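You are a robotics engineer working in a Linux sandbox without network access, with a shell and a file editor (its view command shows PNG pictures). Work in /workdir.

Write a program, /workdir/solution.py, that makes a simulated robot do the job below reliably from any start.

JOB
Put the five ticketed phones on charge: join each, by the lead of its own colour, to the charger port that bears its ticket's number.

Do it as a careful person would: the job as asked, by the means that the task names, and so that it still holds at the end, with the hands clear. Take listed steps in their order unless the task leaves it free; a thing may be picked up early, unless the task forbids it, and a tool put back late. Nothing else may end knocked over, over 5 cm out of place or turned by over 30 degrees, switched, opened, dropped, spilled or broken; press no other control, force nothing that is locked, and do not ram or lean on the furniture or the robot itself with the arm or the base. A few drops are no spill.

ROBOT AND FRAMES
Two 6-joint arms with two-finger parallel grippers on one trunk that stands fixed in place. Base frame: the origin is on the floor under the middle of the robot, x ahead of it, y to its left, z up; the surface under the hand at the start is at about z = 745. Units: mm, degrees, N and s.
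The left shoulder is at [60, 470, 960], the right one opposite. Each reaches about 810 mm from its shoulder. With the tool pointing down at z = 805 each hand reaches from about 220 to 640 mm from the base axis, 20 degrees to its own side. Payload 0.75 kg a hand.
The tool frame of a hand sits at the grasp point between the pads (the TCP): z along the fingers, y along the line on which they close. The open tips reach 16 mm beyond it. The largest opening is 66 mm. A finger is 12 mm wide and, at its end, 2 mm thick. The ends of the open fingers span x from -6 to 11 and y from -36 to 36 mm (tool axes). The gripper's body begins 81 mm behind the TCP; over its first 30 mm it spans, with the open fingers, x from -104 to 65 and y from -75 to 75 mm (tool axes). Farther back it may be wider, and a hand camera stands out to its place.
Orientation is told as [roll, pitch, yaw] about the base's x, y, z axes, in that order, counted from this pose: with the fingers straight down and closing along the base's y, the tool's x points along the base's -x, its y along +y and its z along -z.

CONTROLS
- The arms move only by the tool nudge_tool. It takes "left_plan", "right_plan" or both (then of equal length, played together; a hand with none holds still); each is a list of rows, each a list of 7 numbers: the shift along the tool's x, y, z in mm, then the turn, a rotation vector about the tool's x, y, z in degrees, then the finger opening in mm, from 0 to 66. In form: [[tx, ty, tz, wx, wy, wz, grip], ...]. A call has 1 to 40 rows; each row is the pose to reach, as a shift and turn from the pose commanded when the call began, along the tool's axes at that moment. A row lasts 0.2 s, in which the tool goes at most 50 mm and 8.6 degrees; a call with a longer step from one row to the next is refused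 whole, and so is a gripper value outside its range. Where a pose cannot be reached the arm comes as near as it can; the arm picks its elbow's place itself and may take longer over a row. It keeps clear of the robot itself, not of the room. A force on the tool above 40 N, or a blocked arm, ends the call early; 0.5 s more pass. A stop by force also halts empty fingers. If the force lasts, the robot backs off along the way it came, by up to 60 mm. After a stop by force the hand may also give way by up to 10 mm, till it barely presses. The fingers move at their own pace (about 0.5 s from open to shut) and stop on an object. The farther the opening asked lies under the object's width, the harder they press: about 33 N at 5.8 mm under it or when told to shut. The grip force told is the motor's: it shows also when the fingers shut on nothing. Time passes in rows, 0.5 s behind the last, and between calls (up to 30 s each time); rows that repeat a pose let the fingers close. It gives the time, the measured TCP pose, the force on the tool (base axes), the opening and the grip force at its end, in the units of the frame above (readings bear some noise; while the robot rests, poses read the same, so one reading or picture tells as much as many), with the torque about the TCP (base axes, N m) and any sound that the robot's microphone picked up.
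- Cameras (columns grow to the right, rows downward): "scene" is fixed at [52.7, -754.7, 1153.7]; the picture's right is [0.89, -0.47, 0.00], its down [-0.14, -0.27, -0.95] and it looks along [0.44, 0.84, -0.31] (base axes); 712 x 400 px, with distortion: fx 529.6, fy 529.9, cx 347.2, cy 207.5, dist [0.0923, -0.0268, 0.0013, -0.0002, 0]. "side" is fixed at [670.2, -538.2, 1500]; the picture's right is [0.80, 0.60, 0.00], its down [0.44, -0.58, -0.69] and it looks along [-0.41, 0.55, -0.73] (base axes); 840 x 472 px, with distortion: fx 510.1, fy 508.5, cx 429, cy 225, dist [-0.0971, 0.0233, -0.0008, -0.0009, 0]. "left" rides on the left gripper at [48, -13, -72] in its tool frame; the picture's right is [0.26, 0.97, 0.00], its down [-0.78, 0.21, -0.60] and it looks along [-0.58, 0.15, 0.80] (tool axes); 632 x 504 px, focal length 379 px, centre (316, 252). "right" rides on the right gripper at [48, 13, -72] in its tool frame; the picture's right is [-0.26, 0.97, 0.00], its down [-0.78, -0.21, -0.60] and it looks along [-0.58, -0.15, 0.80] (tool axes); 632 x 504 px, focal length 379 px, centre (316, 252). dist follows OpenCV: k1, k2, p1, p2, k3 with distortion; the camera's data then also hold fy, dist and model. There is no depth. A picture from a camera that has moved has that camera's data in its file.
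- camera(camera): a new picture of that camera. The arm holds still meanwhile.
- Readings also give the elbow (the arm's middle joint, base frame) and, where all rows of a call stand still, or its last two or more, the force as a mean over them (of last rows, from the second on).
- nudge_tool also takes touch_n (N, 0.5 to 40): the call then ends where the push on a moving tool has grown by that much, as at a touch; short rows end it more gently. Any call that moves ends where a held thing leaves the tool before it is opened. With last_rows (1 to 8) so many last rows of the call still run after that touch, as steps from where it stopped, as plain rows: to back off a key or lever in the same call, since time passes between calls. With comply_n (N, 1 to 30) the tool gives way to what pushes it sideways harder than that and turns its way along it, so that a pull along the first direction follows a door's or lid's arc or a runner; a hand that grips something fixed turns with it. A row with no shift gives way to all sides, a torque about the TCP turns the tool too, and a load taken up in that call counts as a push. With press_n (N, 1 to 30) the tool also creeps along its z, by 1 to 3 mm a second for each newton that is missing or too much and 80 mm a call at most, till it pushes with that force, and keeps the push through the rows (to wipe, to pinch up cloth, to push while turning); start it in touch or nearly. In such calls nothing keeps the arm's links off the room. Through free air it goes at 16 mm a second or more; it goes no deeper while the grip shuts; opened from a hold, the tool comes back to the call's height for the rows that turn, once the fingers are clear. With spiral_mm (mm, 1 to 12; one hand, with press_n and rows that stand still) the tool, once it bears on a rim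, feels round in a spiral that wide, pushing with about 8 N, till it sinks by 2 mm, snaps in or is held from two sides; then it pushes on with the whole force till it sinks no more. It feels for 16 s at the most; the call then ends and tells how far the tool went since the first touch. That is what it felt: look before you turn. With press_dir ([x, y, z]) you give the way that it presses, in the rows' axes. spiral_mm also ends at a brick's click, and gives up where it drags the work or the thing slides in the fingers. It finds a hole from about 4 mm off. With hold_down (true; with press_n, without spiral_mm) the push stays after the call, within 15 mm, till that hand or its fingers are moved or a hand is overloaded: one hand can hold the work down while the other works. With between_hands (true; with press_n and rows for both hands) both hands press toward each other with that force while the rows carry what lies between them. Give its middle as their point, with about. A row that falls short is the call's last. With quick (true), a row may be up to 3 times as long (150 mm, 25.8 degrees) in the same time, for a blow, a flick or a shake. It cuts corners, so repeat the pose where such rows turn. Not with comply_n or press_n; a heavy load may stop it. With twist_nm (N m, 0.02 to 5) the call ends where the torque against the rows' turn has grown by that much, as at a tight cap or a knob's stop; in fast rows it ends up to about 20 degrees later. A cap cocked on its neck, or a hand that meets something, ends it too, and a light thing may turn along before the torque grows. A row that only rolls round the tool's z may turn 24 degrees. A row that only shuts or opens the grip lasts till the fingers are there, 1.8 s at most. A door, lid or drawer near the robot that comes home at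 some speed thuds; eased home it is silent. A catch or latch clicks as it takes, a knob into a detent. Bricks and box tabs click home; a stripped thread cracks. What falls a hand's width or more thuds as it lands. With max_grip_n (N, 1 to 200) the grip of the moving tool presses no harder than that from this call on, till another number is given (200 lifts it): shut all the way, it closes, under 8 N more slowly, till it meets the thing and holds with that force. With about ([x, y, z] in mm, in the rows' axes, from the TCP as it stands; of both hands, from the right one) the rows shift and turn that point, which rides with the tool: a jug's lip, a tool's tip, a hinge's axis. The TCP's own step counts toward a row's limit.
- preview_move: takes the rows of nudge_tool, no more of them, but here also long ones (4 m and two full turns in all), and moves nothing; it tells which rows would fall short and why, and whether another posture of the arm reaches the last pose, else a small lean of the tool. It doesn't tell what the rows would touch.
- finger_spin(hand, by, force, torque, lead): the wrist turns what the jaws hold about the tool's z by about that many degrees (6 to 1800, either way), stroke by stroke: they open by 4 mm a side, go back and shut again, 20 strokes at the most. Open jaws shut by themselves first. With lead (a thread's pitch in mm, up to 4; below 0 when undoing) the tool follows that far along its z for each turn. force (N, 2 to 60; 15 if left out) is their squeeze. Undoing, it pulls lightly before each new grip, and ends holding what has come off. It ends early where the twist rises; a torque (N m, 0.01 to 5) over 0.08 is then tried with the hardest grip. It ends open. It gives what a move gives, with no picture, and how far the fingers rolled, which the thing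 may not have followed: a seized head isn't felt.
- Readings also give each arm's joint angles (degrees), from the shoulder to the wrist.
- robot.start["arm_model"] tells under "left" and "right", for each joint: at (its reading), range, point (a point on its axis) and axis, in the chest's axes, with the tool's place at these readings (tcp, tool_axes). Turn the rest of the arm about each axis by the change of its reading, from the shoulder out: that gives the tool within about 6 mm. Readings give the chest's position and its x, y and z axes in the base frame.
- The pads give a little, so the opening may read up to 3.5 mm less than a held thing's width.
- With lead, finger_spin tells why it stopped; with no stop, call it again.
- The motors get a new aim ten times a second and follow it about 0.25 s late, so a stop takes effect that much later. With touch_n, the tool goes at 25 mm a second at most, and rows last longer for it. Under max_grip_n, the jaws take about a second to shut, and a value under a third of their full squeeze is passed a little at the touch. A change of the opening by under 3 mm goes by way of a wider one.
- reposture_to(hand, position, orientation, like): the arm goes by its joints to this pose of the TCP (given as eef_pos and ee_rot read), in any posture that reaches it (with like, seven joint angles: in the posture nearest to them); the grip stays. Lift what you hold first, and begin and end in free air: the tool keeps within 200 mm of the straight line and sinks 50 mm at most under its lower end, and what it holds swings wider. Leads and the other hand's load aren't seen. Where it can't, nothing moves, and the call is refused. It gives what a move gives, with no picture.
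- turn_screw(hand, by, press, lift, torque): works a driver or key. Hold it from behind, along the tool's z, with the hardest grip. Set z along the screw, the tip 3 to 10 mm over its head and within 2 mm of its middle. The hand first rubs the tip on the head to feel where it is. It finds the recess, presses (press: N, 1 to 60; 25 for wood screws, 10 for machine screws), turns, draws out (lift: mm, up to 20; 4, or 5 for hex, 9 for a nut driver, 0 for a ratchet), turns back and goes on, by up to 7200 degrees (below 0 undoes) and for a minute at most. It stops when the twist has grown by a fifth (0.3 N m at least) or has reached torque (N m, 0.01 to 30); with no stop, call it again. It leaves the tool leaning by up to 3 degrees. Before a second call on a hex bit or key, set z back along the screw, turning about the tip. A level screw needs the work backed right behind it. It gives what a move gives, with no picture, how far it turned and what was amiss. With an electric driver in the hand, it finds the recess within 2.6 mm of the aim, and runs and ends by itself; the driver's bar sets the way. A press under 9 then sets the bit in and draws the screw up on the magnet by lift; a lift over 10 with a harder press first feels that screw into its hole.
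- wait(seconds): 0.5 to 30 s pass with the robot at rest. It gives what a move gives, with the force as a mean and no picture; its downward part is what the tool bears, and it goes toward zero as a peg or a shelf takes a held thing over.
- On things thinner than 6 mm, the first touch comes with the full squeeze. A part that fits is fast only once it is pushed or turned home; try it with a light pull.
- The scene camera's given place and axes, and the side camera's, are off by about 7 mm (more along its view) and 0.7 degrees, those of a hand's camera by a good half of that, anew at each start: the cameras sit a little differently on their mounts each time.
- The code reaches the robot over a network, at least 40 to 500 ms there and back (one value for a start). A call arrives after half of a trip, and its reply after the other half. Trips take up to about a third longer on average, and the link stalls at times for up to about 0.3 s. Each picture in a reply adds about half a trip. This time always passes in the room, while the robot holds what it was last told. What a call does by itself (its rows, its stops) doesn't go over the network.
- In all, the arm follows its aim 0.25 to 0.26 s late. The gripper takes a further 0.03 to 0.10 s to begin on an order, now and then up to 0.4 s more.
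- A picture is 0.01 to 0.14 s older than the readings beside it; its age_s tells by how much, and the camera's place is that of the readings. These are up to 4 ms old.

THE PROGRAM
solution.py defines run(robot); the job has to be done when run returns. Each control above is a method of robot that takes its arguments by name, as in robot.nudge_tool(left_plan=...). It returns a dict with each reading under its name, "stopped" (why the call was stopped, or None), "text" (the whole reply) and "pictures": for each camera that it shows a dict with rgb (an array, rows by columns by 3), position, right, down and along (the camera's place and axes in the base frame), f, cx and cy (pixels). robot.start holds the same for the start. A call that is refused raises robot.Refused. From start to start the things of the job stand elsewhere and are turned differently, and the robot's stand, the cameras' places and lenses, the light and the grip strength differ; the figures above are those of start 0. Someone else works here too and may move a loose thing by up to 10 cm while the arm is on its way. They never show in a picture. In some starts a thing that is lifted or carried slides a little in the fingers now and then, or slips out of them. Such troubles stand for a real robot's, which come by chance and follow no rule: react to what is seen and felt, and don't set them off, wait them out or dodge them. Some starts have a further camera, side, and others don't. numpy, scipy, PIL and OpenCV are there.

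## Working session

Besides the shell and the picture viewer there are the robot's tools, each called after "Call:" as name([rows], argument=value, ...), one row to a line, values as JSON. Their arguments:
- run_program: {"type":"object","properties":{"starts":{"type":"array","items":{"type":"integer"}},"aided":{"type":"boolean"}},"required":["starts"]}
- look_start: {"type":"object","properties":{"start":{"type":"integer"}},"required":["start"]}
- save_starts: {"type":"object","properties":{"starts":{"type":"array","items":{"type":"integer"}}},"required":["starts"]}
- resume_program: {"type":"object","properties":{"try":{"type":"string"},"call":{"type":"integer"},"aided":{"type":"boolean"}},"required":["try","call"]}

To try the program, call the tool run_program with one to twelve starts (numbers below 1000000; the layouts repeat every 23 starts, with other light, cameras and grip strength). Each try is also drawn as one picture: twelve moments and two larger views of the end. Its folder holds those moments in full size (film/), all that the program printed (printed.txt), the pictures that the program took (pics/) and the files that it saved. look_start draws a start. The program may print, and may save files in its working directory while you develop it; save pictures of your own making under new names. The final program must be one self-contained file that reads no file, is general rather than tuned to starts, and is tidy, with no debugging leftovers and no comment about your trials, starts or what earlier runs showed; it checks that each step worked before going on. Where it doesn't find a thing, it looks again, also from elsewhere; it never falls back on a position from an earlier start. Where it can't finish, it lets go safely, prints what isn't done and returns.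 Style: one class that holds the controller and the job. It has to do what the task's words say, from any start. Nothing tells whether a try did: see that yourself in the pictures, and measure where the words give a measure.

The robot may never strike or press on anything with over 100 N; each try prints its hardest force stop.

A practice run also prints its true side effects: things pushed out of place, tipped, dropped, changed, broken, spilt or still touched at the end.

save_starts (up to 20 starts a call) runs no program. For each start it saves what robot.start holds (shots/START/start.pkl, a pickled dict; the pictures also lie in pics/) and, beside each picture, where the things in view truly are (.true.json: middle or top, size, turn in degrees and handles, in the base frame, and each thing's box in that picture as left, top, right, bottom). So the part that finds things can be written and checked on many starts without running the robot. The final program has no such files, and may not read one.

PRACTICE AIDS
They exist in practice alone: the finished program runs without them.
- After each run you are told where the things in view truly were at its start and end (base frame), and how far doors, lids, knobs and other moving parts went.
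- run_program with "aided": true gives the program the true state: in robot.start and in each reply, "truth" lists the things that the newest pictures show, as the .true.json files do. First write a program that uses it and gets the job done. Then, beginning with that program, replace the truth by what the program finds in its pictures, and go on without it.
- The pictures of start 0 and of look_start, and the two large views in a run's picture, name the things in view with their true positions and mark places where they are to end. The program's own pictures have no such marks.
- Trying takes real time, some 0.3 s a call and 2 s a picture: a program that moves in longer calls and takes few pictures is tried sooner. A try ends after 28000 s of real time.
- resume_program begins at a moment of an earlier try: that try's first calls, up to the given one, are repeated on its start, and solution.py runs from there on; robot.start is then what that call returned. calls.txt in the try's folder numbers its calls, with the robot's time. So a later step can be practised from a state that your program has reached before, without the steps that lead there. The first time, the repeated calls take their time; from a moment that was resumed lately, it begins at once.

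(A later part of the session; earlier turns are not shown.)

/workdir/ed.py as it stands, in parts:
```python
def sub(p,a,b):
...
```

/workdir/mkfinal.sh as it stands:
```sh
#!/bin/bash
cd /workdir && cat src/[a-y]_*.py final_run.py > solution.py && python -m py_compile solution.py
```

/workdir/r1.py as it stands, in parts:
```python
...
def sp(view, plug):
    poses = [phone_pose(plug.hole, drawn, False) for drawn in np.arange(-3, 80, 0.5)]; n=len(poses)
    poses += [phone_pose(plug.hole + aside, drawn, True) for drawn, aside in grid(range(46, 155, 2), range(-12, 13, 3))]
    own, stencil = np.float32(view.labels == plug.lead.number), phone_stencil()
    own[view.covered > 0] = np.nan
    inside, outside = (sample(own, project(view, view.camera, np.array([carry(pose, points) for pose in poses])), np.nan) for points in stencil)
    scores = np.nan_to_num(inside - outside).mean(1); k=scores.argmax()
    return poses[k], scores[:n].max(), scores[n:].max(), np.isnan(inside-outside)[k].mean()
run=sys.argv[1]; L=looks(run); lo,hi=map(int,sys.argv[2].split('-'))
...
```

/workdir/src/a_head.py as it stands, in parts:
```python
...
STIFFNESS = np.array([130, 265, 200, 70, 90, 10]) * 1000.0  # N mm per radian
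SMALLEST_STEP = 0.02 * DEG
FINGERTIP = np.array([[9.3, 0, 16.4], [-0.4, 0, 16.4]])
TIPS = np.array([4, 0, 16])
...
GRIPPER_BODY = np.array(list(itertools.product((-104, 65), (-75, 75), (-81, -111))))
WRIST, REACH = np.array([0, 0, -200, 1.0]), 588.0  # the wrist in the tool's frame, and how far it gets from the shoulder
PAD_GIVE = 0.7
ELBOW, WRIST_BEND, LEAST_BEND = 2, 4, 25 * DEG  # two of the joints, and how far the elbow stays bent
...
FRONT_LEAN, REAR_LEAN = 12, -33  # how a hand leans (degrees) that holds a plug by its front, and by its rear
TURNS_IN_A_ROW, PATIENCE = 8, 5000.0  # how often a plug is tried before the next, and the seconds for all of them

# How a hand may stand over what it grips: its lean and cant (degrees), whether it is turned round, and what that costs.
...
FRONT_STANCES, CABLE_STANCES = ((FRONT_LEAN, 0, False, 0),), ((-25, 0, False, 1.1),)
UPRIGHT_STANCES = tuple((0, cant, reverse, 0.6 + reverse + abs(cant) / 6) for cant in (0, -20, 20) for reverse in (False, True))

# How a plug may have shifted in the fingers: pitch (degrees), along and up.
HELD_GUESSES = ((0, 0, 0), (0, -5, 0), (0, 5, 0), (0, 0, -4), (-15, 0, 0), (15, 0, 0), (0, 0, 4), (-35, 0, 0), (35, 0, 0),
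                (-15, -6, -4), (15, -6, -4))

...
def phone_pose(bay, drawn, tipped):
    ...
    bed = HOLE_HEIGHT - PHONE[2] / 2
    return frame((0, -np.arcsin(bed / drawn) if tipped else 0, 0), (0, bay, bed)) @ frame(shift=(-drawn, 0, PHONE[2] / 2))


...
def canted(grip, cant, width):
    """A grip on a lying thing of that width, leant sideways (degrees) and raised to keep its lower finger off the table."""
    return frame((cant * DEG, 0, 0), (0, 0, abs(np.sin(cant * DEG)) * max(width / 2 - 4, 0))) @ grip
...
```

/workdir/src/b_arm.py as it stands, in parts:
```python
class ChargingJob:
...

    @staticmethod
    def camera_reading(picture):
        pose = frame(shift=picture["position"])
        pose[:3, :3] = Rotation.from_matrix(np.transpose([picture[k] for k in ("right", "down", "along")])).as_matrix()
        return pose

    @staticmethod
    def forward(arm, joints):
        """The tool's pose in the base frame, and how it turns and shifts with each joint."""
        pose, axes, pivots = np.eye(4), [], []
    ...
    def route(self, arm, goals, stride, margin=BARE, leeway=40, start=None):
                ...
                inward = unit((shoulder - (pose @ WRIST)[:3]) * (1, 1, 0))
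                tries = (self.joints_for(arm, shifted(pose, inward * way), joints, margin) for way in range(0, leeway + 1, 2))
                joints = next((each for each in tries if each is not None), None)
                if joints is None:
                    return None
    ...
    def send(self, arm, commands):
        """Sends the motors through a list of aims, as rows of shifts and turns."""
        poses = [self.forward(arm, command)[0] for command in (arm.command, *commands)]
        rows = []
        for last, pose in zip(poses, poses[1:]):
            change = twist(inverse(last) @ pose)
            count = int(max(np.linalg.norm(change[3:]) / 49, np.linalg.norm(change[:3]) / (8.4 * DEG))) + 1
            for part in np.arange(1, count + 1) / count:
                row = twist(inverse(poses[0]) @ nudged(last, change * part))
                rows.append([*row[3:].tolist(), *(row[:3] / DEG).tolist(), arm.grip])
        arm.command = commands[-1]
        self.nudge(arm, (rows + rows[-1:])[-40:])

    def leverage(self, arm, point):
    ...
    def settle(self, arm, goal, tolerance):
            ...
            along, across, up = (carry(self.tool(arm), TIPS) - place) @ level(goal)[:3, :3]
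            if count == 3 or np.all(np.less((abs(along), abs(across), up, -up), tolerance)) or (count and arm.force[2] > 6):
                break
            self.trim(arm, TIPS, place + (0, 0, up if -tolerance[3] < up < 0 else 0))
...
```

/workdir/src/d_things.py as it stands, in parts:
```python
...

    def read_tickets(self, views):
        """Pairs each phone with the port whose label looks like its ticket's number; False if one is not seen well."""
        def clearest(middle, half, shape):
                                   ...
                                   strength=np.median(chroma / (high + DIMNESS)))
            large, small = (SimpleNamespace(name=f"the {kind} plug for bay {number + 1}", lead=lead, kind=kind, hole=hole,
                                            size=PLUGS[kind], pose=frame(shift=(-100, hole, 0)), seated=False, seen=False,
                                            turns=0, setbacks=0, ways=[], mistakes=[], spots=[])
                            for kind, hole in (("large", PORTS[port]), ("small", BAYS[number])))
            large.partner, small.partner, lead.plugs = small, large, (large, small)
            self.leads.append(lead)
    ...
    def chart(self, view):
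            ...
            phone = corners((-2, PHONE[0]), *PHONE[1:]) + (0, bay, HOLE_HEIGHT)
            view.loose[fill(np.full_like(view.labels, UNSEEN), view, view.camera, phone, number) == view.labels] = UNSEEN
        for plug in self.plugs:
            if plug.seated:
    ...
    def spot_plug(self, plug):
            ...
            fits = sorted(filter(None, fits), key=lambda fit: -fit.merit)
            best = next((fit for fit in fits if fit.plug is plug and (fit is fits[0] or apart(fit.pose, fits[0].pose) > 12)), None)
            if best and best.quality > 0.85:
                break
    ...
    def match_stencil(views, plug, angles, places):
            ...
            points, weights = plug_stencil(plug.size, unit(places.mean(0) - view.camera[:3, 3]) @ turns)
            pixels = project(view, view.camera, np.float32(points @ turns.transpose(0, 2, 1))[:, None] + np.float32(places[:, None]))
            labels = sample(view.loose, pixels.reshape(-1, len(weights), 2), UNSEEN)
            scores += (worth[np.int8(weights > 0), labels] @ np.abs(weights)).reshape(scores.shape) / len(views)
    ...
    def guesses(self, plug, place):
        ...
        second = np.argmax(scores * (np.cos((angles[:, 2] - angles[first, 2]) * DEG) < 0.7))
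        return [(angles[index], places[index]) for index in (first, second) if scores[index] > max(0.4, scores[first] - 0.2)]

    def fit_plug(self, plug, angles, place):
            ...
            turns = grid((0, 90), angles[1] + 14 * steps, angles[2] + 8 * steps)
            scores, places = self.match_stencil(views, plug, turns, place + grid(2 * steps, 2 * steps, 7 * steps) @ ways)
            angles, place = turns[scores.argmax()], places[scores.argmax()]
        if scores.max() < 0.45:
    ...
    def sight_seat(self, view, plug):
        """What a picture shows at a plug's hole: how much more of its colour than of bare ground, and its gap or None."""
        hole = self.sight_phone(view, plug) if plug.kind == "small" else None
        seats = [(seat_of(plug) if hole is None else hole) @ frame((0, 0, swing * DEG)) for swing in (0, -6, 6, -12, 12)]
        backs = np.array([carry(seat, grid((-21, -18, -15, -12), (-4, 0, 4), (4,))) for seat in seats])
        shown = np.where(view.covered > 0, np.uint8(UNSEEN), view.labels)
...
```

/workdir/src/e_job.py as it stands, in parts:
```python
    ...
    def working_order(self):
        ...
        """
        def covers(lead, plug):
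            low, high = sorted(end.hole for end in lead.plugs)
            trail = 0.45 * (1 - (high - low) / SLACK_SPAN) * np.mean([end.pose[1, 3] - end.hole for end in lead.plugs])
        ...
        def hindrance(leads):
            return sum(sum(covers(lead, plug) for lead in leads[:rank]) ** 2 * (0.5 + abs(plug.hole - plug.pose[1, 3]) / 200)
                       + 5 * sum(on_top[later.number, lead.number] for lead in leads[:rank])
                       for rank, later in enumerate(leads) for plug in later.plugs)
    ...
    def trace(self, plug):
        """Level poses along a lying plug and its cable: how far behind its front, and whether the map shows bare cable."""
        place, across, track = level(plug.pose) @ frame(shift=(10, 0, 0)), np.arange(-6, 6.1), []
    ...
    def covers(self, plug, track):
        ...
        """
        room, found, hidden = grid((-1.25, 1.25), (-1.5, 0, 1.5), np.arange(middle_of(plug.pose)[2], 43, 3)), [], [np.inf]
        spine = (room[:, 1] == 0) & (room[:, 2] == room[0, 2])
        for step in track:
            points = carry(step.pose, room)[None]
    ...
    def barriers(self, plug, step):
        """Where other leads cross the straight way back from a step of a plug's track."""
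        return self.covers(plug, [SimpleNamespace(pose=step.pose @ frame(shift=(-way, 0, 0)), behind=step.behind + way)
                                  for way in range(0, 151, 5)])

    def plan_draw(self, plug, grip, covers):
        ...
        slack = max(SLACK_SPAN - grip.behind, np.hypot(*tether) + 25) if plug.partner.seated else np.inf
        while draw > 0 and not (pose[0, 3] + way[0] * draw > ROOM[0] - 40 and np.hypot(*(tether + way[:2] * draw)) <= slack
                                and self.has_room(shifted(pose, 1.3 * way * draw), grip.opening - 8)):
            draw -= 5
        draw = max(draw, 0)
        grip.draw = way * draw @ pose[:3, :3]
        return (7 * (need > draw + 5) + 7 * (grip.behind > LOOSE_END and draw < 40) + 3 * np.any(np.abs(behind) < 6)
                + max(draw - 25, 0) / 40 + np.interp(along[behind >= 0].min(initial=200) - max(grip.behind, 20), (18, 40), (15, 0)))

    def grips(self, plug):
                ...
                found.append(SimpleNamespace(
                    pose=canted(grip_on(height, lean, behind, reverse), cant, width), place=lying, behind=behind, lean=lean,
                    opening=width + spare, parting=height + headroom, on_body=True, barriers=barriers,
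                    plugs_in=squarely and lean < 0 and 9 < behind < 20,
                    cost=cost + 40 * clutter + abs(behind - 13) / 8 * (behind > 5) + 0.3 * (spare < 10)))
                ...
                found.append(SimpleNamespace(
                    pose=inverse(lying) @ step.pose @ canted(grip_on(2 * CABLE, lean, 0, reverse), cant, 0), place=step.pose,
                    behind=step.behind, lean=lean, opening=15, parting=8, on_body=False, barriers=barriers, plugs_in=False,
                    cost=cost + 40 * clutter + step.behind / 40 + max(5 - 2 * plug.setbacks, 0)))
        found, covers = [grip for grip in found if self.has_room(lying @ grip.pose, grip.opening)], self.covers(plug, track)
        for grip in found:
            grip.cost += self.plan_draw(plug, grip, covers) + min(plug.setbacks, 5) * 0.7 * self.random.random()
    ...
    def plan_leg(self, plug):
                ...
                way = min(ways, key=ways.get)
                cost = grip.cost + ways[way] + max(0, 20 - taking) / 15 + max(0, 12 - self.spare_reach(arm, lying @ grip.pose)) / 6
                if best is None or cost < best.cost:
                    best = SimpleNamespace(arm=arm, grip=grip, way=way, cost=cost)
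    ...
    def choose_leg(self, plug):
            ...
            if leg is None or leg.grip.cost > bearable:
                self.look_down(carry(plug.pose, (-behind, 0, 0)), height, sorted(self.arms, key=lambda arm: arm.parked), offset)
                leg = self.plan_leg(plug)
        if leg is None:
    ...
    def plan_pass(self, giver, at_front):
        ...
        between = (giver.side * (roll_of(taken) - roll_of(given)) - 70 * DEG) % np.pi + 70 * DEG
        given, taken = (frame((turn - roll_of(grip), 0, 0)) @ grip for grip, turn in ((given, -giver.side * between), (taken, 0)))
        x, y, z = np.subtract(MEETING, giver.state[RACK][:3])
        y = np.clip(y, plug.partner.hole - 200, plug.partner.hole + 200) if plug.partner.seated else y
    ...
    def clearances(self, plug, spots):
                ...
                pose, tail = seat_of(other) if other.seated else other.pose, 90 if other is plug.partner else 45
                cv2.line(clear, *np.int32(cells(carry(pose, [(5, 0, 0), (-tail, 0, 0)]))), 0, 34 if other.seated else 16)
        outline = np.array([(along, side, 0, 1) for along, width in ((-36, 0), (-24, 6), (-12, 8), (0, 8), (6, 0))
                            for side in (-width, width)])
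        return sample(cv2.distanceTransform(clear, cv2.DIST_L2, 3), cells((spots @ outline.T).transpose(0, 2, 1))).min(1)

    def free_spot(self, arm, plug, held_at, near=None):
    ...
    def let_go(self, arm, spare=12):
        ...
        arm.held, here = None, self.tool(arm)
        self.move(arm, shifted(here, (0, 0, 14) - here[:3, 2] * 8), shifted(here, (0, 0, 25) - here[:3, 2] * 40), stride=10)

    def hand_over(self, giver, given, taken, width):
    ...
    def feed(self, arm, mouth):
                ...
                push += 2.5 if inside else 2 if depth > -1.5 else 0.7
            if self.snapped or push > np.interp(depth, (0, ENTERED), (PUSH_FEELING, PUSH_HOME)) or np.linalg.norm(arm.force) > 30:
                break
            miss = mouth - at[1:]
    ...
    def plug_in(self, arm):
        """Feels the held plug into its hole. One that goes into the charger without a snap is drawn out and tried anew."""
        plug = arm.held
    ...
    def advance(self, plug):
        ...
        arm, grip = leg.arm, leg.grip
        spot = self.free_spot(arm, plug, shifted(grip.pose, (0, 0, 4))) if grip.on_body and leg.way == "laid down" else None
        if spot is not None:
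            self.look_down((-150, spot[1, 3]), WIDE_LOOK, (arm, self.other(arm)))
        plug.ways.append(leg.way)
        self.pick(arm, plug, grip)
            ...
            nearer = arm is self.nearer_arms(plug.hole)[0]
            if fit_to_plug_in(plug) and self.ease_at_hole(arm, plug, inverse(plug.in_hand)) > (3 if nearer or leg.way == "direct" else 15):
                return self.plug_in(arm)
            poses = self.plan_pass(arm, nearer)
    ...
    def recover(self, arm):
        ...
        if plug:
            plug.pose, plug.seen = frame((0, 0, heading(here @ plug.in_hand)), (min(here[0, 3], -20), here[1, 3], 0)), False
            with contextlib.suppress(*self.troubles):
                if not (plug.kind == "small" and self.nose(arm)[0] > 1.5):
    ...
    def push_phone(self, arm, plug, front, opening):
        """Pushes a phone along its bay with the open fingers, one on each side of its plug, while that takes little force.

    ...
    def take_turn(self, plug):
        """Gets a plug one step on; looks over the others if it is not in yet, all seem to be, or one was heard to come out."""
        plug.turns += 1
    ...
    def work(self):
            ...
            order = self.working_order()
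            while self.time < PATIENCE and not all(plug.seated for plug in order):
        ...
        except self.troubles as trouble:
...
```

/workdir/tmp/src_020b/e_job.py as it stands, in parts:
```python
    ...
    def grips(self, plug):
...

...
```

```bash
cd /workdir && cp -r src tmp/src_022b && cat > tmp/e3.py <<'EOF'
import sys; sys.path.insert(0,'/workdir')
from ed import *
sub(A,'''WRIST, REACH = np.array([0, 0, -200, 1.0]), 588.0  # the wrist in the tool's frame, and how far it gets from the shoulder
''','''WRIST = np.array([0, 0, -200, 1.0])  # in the tool's frame
REACH = 588.0  # how far the wrist gets from the shoulder
''')
sub(A,'''UPRIGHT_STANCES = tuple((0, cant, reverse, 0.6 + reverse + abs(cant) / 6) for cant in (0, -20, 20) for reverse in (False, True))
''','''UPRIGHT_STANCES = tuple((0, cant, reverse, 0.6 + reverse + abs(cant) / 6)
                        for cant in (0, -20, 20) for reverse in (False, True))
''')
sub(A,'''(15, 0, 0), (0, 0, 4), (-35, 0, 0), (35, 0, 0),
                (-15, -6, -4)''','''(15, 0, 0), (0, 0, 4),
                (-35, 0, 0), (35, 0, 0), (-15, -6, -4)''')
sub(A,'''    return frame((0, -np.arcsin(bed / drawn) if tipped else 0, 0), (0, bay, bed)) @ frame(shift=(-drawn, 0, PHONE[2] / 2))
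''','''    tilt = np.arcsin(bed / drawn) if tipped else 0
    return frame((0, -tilt, 0), (0, bay, bed)) @ frame(shift=(-drawn, 0, PHONE[2] / 2))
''')
sub(A,'''leant sideways (degrees) and raised to keep its lower finger off the table."""''','''leant sideways (degrees), with its lower finger kept off the table."""''')
sub(B,'''                tries = (self.joints_for(arm, shifted(pose, inward * way), joints, margin) for way in range(0, leeway + 1, 2))
''','''                tries = (self.joints_for(arm, shifted(pose, inward * way), joints, margin)
                         for way in range(0, leeway + 1, 2))
''')
sub(B,'''            if count == 3 or np.all(np.less((abs(along), abs(across), up, -up), tolerance)) or (count and arm.force[2] > 6):
''','''            there = np.all(np.less((abs(along), abs(across), up, -up), tolerance))
            if there or count == 3 or (count and arm.force[2] > 6):
''')
sub(C,'''                misses, jacobian = slope(lambda value: np.sum((project(view, camera_at(value), points) - hits) * normals, 1),
                                         guess, spread * 1e-3)
''','''                misses, jacobian = slope(lambda at: np.sum((project(view, camera_at(at), points) - hits) * normals, 1),
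                                         guess, spread * 1e-3)
''')
sub(C,'''        _, jacobian = slope(lambda state: twist(inverse(camera) @ self.camera(arm, state)), arm.state, FIRST_SPREAD * 1e-3)
''','''        _, jacobian = slope(lambda state: twist(inverse(camera) @ self.camera(arm, state)),
                            arm.state, FIRST_SPREAD * 1e-3)
''')
sub(D,'''            large, small = (SimpleNamespace(name=f"the {kind} plug for bay {number + 1}", lead=lead, kind=kind, hole=hole,
                                            size=PLUGS[kind], pose=frame(shift=(-100, hole, 0)), seated=False, seen=False,
                                            turns=0, setbacks=0, ways=[], mistakes=[], spots=[])
                            for kind, hole in (("large", PORTS[port]), ("small", BAYS[number])))
''','''            large, small = self.new_plug(lead, "large", PORTS[port]), self.new_plug(lead, "small", BAYS[number])
''')
sub(D,'''    def read_tickets(self, views):
''','''    @staticmethod
    def new_plug(lead, kind, hole):
        """A plug that has not been seen yet; the search for it begins before its hole."""
        return SimpleNamespace(name=f"the {kind} plug for bay {lead.number + 1}", lead=lead, kind=kind, hole=hole,
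                               size=PLUGS[kind], pose=frame(shift=(-100, hole, 0)), seated=False, seen=False,
                               turns=0, setbacks=0, ways=[], mistakes=[], spots=[])

    def read_tickets(self, views):
''')
sub(D,'''            view.loose[fill(np.full_like(view.labels, UNSEEN), view, view.camera, phone, number) == view.labels] = UNSEEN
''','''            case = fill(np.full_like(view.labels, UNSEEN), view, view.camera, phone, number)
            view.loose[case == view.labels] = UNSEEN
''')
sub(D,'''            best = next((fit for fit in fits if fit.plug is plug and (fit is fits[0] or apart(fit.pose, fits[0].pose) > 12)), None)
''','''            distinct = (fit for fit in fits if fit is fits[0] or apart(fit.pose, fits[0].pose) > 12)
            best = next((fit for fit in distinct if fit.plug is plug), None)
''')
sub(D,'''            pixels = project(view, view.camera, np.float32(points @ turns.transpose(0, 2, 1))[:, None] + np.float32(places[:, None]))
''','''            points = np.float32(points @ turns.transpose(0, 2, 1))[:, None] + np.float32(places[:, None])
            pixels = project(view, view.camera, points)
''')
sub(D,'''        return [(angles[index], places[index]) for index in (first, second) if scores[index] > max(0.4, scores[first] - 0.2)]
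''','''        least = max(0.4, scores[first] - 0.2)
        return [(angles[index], places[index]) for index in (first, second) if scores[index] > least]
''')
sub(D,'''            scores, places = self.match_stencil(views, plug, turns, place + grid(2 * steps, 2 * steps, 7 * steps) @ ways)
''','''            shifts = grid(2 * steps, 2 * steps, 7 * steps) @ ways
            scores, places = self.match_stencil(views, plug, turns, place + shifts)
''')
sub(D,'''        poses += [phone_pose(plug.hole + aside, drawn, True) for drawn, aside in grid(range(46, 155, 2), range(-12, 13, 3))]
''','''        poses += [phone_pose(plug.hole + y, drawn, True) for drawn, y in grid(range(46, 155, 2), range(-12, 13, 3))]
''')
sub(D,'''        inside, outside = (sample(own, project(view, view.camera, np.array([carry(pose, points) for pose in poses])), np.nan)
                           for points in stencil)
''','''        placed = (np.array([carry(pose, points) for pose in poses]) for points in stencil)
        inside, outside = (sample(own, project(view, view.camera, points), np.nan) for points in placed)
''')
sub(D,'''"""What a picture shows at a plug's hole: how much more of its colour than of bare ground, and its gap or None."""''','''"""How much more of a plug's colour than of bare ground a picture shows at its hole, and its gap or None."""''')
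sub(D,'''        seats = [(seat_of(plug) if hole is None else hole) @ frame((0, 0, swing * DEG)) for swing in (0, -6, 6, -12, 12)]
''','''        hole = seat_of(plug) if hole is None else hole
        seats = [hole @ frame((0, 0, swing * DEG)) for swing in (0, -6, 6, -12, 12)]
''')
sub(E,'''        def covers(lead, plug):
''','''        def overlap(lead, plug):
''')
sub(E,'''            return sum(sum(covers(lead, plug) for lead in leads[:rank]) ** 2 * (0.5 + abs(plug.hole - plug.pose[1, 3]) / 200)
                       + 5''','''            return sum(sum(overlap(lead, plug) for lead in leads[:rank]) ** 2
                       * (0.5 + abs(plug.hole - plug.pose[1, 3]) / 200)
                       + 5''')
sub(E,'''"""Level poses along a lying plug and its cable: how far behind its front, and whether the map shows bare cable."""''','''"""Level poses along a lying plug and its cable: how far behind its front, and whether bare cable shows."""''')
sub(E,'''        room, found, hidden = grid((-1.25, 1.25), (-1.5, 0, 1.5), np.arange(middle_of(plug.pose)[2], 43, 3)), [], [np.inf]
        spine = (room[:, 1] == 0) & (room[:, 2] == room[0, 2])
''','''        room = grid((-1.25, 1.25), (-1.5, 0, 1.5), np.arange(middle_of(plug.pose)[2], 43, 3))
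        spine, found, hidden = (room[:, 1] == 0) & (room[:, 2] == room[:1, 2]), [], [np.inf]
''')
sub(E,'''        return self.covers(plug, [SimpleNamespace(pose=step.pose @ frame(shift=(-way, 0, 0)), behind=step.behind + way)
''','''        return self.covers(plug, [SimpleNamespace(pose=step.pose @ frame(shift=(-way, 0, 0)), behind=step.behind + way)
''')
sub(E,'''        while draw > 0 and not (pose[0, 3] + way[0] * draw > ROOM[0] - 40 and np.hypot(*(tether + way[:2] * draw)) <= slack
                                and self''','''        while draw > 0 and not (pose[0, 3] + way[0] * draw > ROOM[0] - 40
                                and np.hypot(*(tether + way[:2] * draw)) <= slack
                                and self''')
sub(E,'''        draw = max(draw, 0)
''','''        draw, nearest = max(draw, 0), along[behind >= 0].min(initial=200) - max(grip.behind, 20)
''')
sub(E,'''np.interp(along[behind >= 0].min(initial=200) - max(grip.behind, 20), (18, 40), (15, 0)))''','''np.interp(nearest, (18, 40), (15, 0)))''')
sub(E,'''                    pose=canted(grip_on(height, lean, behind, reverse), cant, width), place=lying, behind=behind, lean=lean,
                    opening=width + spare, parting=height + headroom, on_body=True, barriers=barriers,
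''','''                    pose=canted(grip_on(height, lean, behind, reverse), cant, width), place=lying, behind=behind,
                    lean=lean, opening=width + spare, parting=height + headroom, on_body=True, barriers=barriers,
''')
sub(E,'''                    pose=inverse(lying) @ step.pose @ canted(grip_on(2 * CABLE, lean, 0, reverse), cant, 0), place=step.pose,
                    behind=step.behind, lean=lean, opening=15, parting=8, on_body=False, barriers=barriers, plugs_in=False,
                    cost=cost''','''                    pose=inverse(lying) @ step.pose @ canted(grip_on(2 * CABLE, lean, 0, reverse), cant, 0),
                    place=step.pose, behind=step.behind, lean=lean, opening=15, parting=8, on_body=False,
                    barriers=barriers, plugs_in=False,
                    cost=cost''')
sub(E,'''        found, covers = [grip for grip in found if self.has_room(lying @ grip.pose, grip.opening)], self.covers(plug, track)
''','''        found = [grip for grip in found if self.has_room(lying @ grip.pose, grip.opening)]
        covers = self.covers(plug, track)
''')
sub(E,'''                cost = grip.cost + ways[way] + max(0, 20 - taking) / 15 + max(0, 12 - self.spare_reach(arm, lying @ grip.pose)) / 6
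''','''                strain = max(0, 20 - taking) / 15 + max(0, 12 - self.spare_reach(arm, lying @ grip.pose)) / 6
                cost = grip.cost + ways[way] + strain
''')
sub(E,'''                self.look_down(carry(plug.pose, (-behind, 0, 0)), height, sorted(self.arms, key=lambda arm: arm.parked), offset)
''','''                arms = sorted(self.arms, key=lambda arm: arm.parked)
                self.look_down(carry(plug.pose, (-behind, 0, 0)), height, arms, offset)
''')
sub(E,'''        given, taken = (frame((turn - roll_of(grip), 0, 0)) @ grip for grip, turn in ((given, -giver.side * between), (taken, 0)))
''','''        given = frame((-giver.side * between - roll_of(given), 0, 0)) @ given
        taken = frame((-roll_of(taken), 0, 0)) @ taken
''')
sub(E,'''                cv2.line(clear, *np.int32(cells(carry(pose, [(5, 0, 0), (-tail, 0, 0)]))), 0, 34 if other.seated else 16)
''','''                ends = np.int32(cells(carry(pose, [(5, 0, 0), (-tail, 0, 0)])))
                cv2.line(clear, *ends, 0, 34 if other.seated else 16)
''')
sub(E,'''        return sample(cv2.distanceTransform(clear, cv2.DIST_L2, 3), cells((spots @ outline.T).transpose(0, 2, 1))).min(1)
''','''        distances = cv2.distanceTransform(clear, cv2.DIST_L2, 3)
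        return sample(distances, cells((spots @ outline.T).transpose(0, 2, 1))).min(1)
''')
sub(E,'''        self.move(arm, shifted(here, (0, 0, 14) - here[:3, 2] * 8), shifted(here, (0, 0, 25) - here[:3, 2] * 40), stride=10)
''','''        self.move(arm, *(shifted(here, (0, 0, up) - here[:3, 2] * back) for up, back in ((14, 8), (25, 40))), stride=10)
''')
sub(E,'''            if self.snapped or push > np.interp(depth, (0, ENTERED), (PUSH_FEELING, PUSH_HOME)) or np.linalg.norm(arm.force) > 30:
''','''            hardest = np.interp(depth, (0, ENTERED), (PUSH_FEELING, PUSH_HOME))
            if self.snapped or push > hardest or np.linalg.norm(arm.force) > 30:
''')
sub(E,'''"""Feels the held plug into its hole. One that goes into the charger without a snap is drawn out and tried anew."""''','''"""Feels the held plug into its hole; if it goes into the charger without a snap, it is tried once more."""''')
sub(E,'''        spot = self.free_spot(arm, plug, shifted(grip.pose, (0, 0, 4))) if grip.on_body and leg.way == "laid down" else None
        if spot is not None:
            self.look_down((-150, spot[1, 3]), WIDE_LOOK, (arm, self.other(arm)))
''','''        if grip.on_body and leg.way == "laid down":
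            spot = self.free_spot(arm, plug, shifted(grip.pose, (0, 0, 4)))
            if spot is not None:
                self.look_down((-150, spot[1, 3]), WIDE_LOOK, (arm, self.other(arm)))
''')
sub(E,'''            if fit_to_plug_in(plug) and self.ease_at_hole(arm, plug, inverse(plug.in_hand)) > (3 if nearer or leg.way == "direct" else 15):
''','''            least = 3 if nearer or leg.way == "direct" else 15
            if fit_to_plug_in(plug) and self.ease_at_hole(arm, plug, inverse(plug.in_hand)) > least:
''')
sub(E,'''            plug.pose, plug.seen = frame((0, 0, heading(here @ plug.in_hand)), (min(here[0, 3], -20), here[1, 3], 0)), False
''','''            below = (min(here[0, 3], -20), here[1, 3], 0)
            plug.pose, plug.seen = frame((0, 0, heading(here @ plug.in_hand)), below), False
''')
sub(E,'''"""Pushes a phone along its bay with the open fingers, one on each side of its plug, while that takes little force.''','''"""Pushes a phone along its bay with a finger on each side of its plug, while that takes little force.''')
sub(E,'''"""Gets a plug one step on; looks over the others if it is not in yet, all seem to be, or one was heard to come out."""''','''"""Gets a plug one step on; looks the work over if it is not in yet, all seem to be, or one came out."""''')
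sub(E,'''                self.take_turn(min((plug for plug in order if not plug.seated), key=lambda plug: plug.turns // TURNS_IN_A_ROW))
''','''                loose = [plug for plug in order if not plug.seated]
                self.take_turn(min(loose, key=lambda plug: plug.turns // TURNS_IN_A_ROW))
''')
EOF
python tmp/e3.py; for f in src/*.py; do awk -v f=$f 'length>120{print f":"NR": "$0}' $f; done; ./mkfinal.sh; python r2.py 022_start13:small_purple:367,369,371 022_start2:large_red:138,140,142,144  022_start7:large_yellow:482,484,486 022_start7:small_yellow:853,855,857,860,862 022_start6:large_yellow:469,471,473 2>&1 | sed 's/np.float64//g' | cut -c1-250; python r1.py 2>&1 | tail -5
```

```text
022_start13 [367, 369, 371] small purple [ -53.5 -188.8    3.2] [-0.   3.1  7.7] bare [35, 55, 70, 85, 100, 115]
  covers [(35, 24, 27), (40, 12, 33), (45, 21, 24)]
   ('right', 'laid down', (12.4), (8.4), 'behind', 65, 'lean', 0, 'cant', 0, 'draw', (70.0)) cpu 0.8
022_start2 [138, 140, 142, 144] large red [-116.7  -27.4    4.6] [ 0.4  0.7 13.7] bare [35, 65, 80, 95, 110, 125, 140, 155, 170]
  covers [(40, 7, 10), (45, 7, 19), (50, 7, 28), (55, 7, 28), (60, 19, 19), (65, 19, 28)]
   ('left', 'laid down', (15.8), (11.8), 'behind', 70, 'lean', 0, 'cant', 0, 'draw', (81.0)) cpu 0.5
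022_start7 [482, 484, 486] large yellow [ -56.1 -266.     4.4] [ 0.2  0.9 -4.2] bare [35, 55, 70, 85, 100, 115]
  covers [(35, 6, 9), (40, 6, 24), (45, 15, 21)]
   ('right', 'laid down', (13.8), (8.4), 'behind', 65, 'lean', 0, 'cant', 0, 'draw', (70.0)) cpu 0.5
022_start7 [853, 855, 857, 860, 862] small yellow [-179.5 -115.2    3.6] [ -0.6   3.9 -10.7] bare [45, 60, 75, 90, 105, 120, 135, 150]
  covers [(30, 6, 6), (35, 6, 12), (40, 6, 15), (45, 15, 18)]
   ('left', 'laid down', (18.4), (14.4), 'behind', 60, 'lean', 0, 'cant', 0, 'draw', (35.0)) cpu 0.8
022_start6 [469, 471, 473] large yellow [ -41.7 -327.9    3.7] [  1.   -0.8 -48.3] bare [40, 55, 70, 85, 100, 115, 130, 145]
  covers [(30, 26, 35), (35, 14, 41), (40, 17, 38), (45, 14, 32), (50, 11, 26)]
   ('right', 'laid down', (16.6), (11.1), 'behind', 80, 'lean', 0, 'cant', 0, 'draw', (71.0)) cpu 0.5
Traceback (most recent call last):
  File "/workdir/r1.py", line 11, in <module>
    run=sys.argv[1]; L=looks(run); lo,hi=map(int,sys.argv[2].split('-'))
        ~~~~~~~~^^^
IndexError: list index out of range
```

```bash
cd /workdir && grep -l "Refused" runs/0[12]*/notes.txt | wc -l; cat > tmp/e4.py <<'EOF'
import sys; sys.path.insert(0,'/workdir')
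from ed import *
sub(E,'np.arange(middle_of(plug.pose)[2], 43, 3))','np.arange(min(middle_of(plug.pose)[2], 40), 43, 3))')
sub(E,'room[:, 2] == room[:1, 2]','room[:, 2] == room[0, 2]')
sub(B,'''        poses = [self.forward(arm, command)[0] for command in (arm.command, *commands)]
        rows = []
        for last, pose in zip(poses, poses[1:]):
            change = twist(inverse(last) @ pose)
            count = int(max(np.linalg.norm(change[3:]) / 49, np.linalg.norm(change[:3]) / (8.4 * DEG))) + 1
            for part in np.arange(1, count + 1) / count:
                row = twist(inverse(poses[0]) @ nudged(last, change * part))
                rows.append([*row[3:].tolist(), *(row[:3] / DEG).tolist(), arm.grip])
        arm.command = commands[-1]
        self.nudge(arm, (rows + rows[-1:])[-40:])
''','''        poses = [self.forward(arm, arm.command)[0]]
        for command in (*commands, commands[-1]):
            change = twist(inverse(poses[-1]) @ self.forward(arm, command)[0])
            count = int(max(np.linalg.norm(change[3:]) / 49, np.linalg.norm(change[:3]) / (8.4 * DEG))) + 1
            poses += [nudged(poses[-1], change * part) for part in np.arange(1, count + 1) / count]
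        for first in range(0, len(poses) - 1, MOST_ROWS):
            rows = [twist(inverse(poses[first]) @ pose) for pose in poses[first + 1:][:MOST_ROWS]]
            self.nudge(arm, [[*row[3:].tolist(), *(row[:3] / DEG).tolist(), arm.grip] for row in rows])
        arm.command = commands[-1]
''')
sub(A,'''SMALLEST_STEP = 0.02 * DEG
''','''SMALLEST_STEP, MOST_ROWS = 0.02 * DEG, 40
''')
sub(A,'''TURNS_IN_A_ROW, PATIENCE = 8, 5000.0  # how often a plug is tried before the next, and the seconds for all of them
''','''TURNS_IN_A_ROW = 8  # how often a plug is tried before the next
MOST_TURNS, PATIENCE = 150, 5000.0  # the tries and the seconds for all of them
''')
sub(E,'''            while self.time < PATIENCE and not all(plug.seated for plug in order):
                loose = [plug for plug in order if not plug.seated]
                self.take_turn''','''            for _ in range(MOST_TURNS):
                loose = [plug for plug in order if not plug.seated]
                if not loose or self.time > PATIENCE:
                    break
                self.take_turn''')
EOF
python tmp/e4.py; python - <<'EOF'
from off import *
L=looks('022_start7'); j,a,v=again(L[600]); calls=[]
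j.nudge=lambda arm,rows: calls.append(np.array(rows))
c0=a.command.copy(); cm=list(np.linspace(c0,c0+np.array([1.2,.3,.4,.3,.3,.6]),16)[1:]); j.send(a,cm)
print([c.shape for c in calls]); T=j.forward(a,c0)[0]
for c in calls:
    P=[T]+[T@frame(r[3:6]*DEG,r[:3]) for r in c]; print(max(np.linalg.norm(twist(inverse(p)@q)[3:]) for p,q in zip(P,P[1:])),max(np.linalg.norm(twist(inverse(p)@q)[:3])/DEG for p,q in zip(P,P[1:]))); T=P[-1]
print(np.abs(T-j.forward(a,cm[-1])[0]).max(), calls[-1][-2:])
calls=[];c0=a.command.copy(); cm=list(np.linspace(c0,c0-3*np.array([1.2,.3,.4,.3,.3,.6]),30)[1:]); j.send(a,cm)
print([c.shape for c in calls]); T=j.forward(a,c0)[0]
for c in calls:
    P=[T]+[T@frame(r[3:6]*DEG,r[:3]) for r in c]; T=P[-1]
print(np.abs(T-j.forward(a,cm[-1])[0]).max())
EOF
./mk.sh xa.py
```

```text
0
[(16, 7)]
44.13833762790616 5.109448335103302
1.1368683772161603e-13 [[ 464.71 -116.9    86.96   56.23   19.88  -19.61   66.  ]
 [ 464.71 -116.9    86.96   56.23   19.88  -19.61   66.  ]]
[(40, 7), (17, 7)]
2.2737367544323206e-13
```

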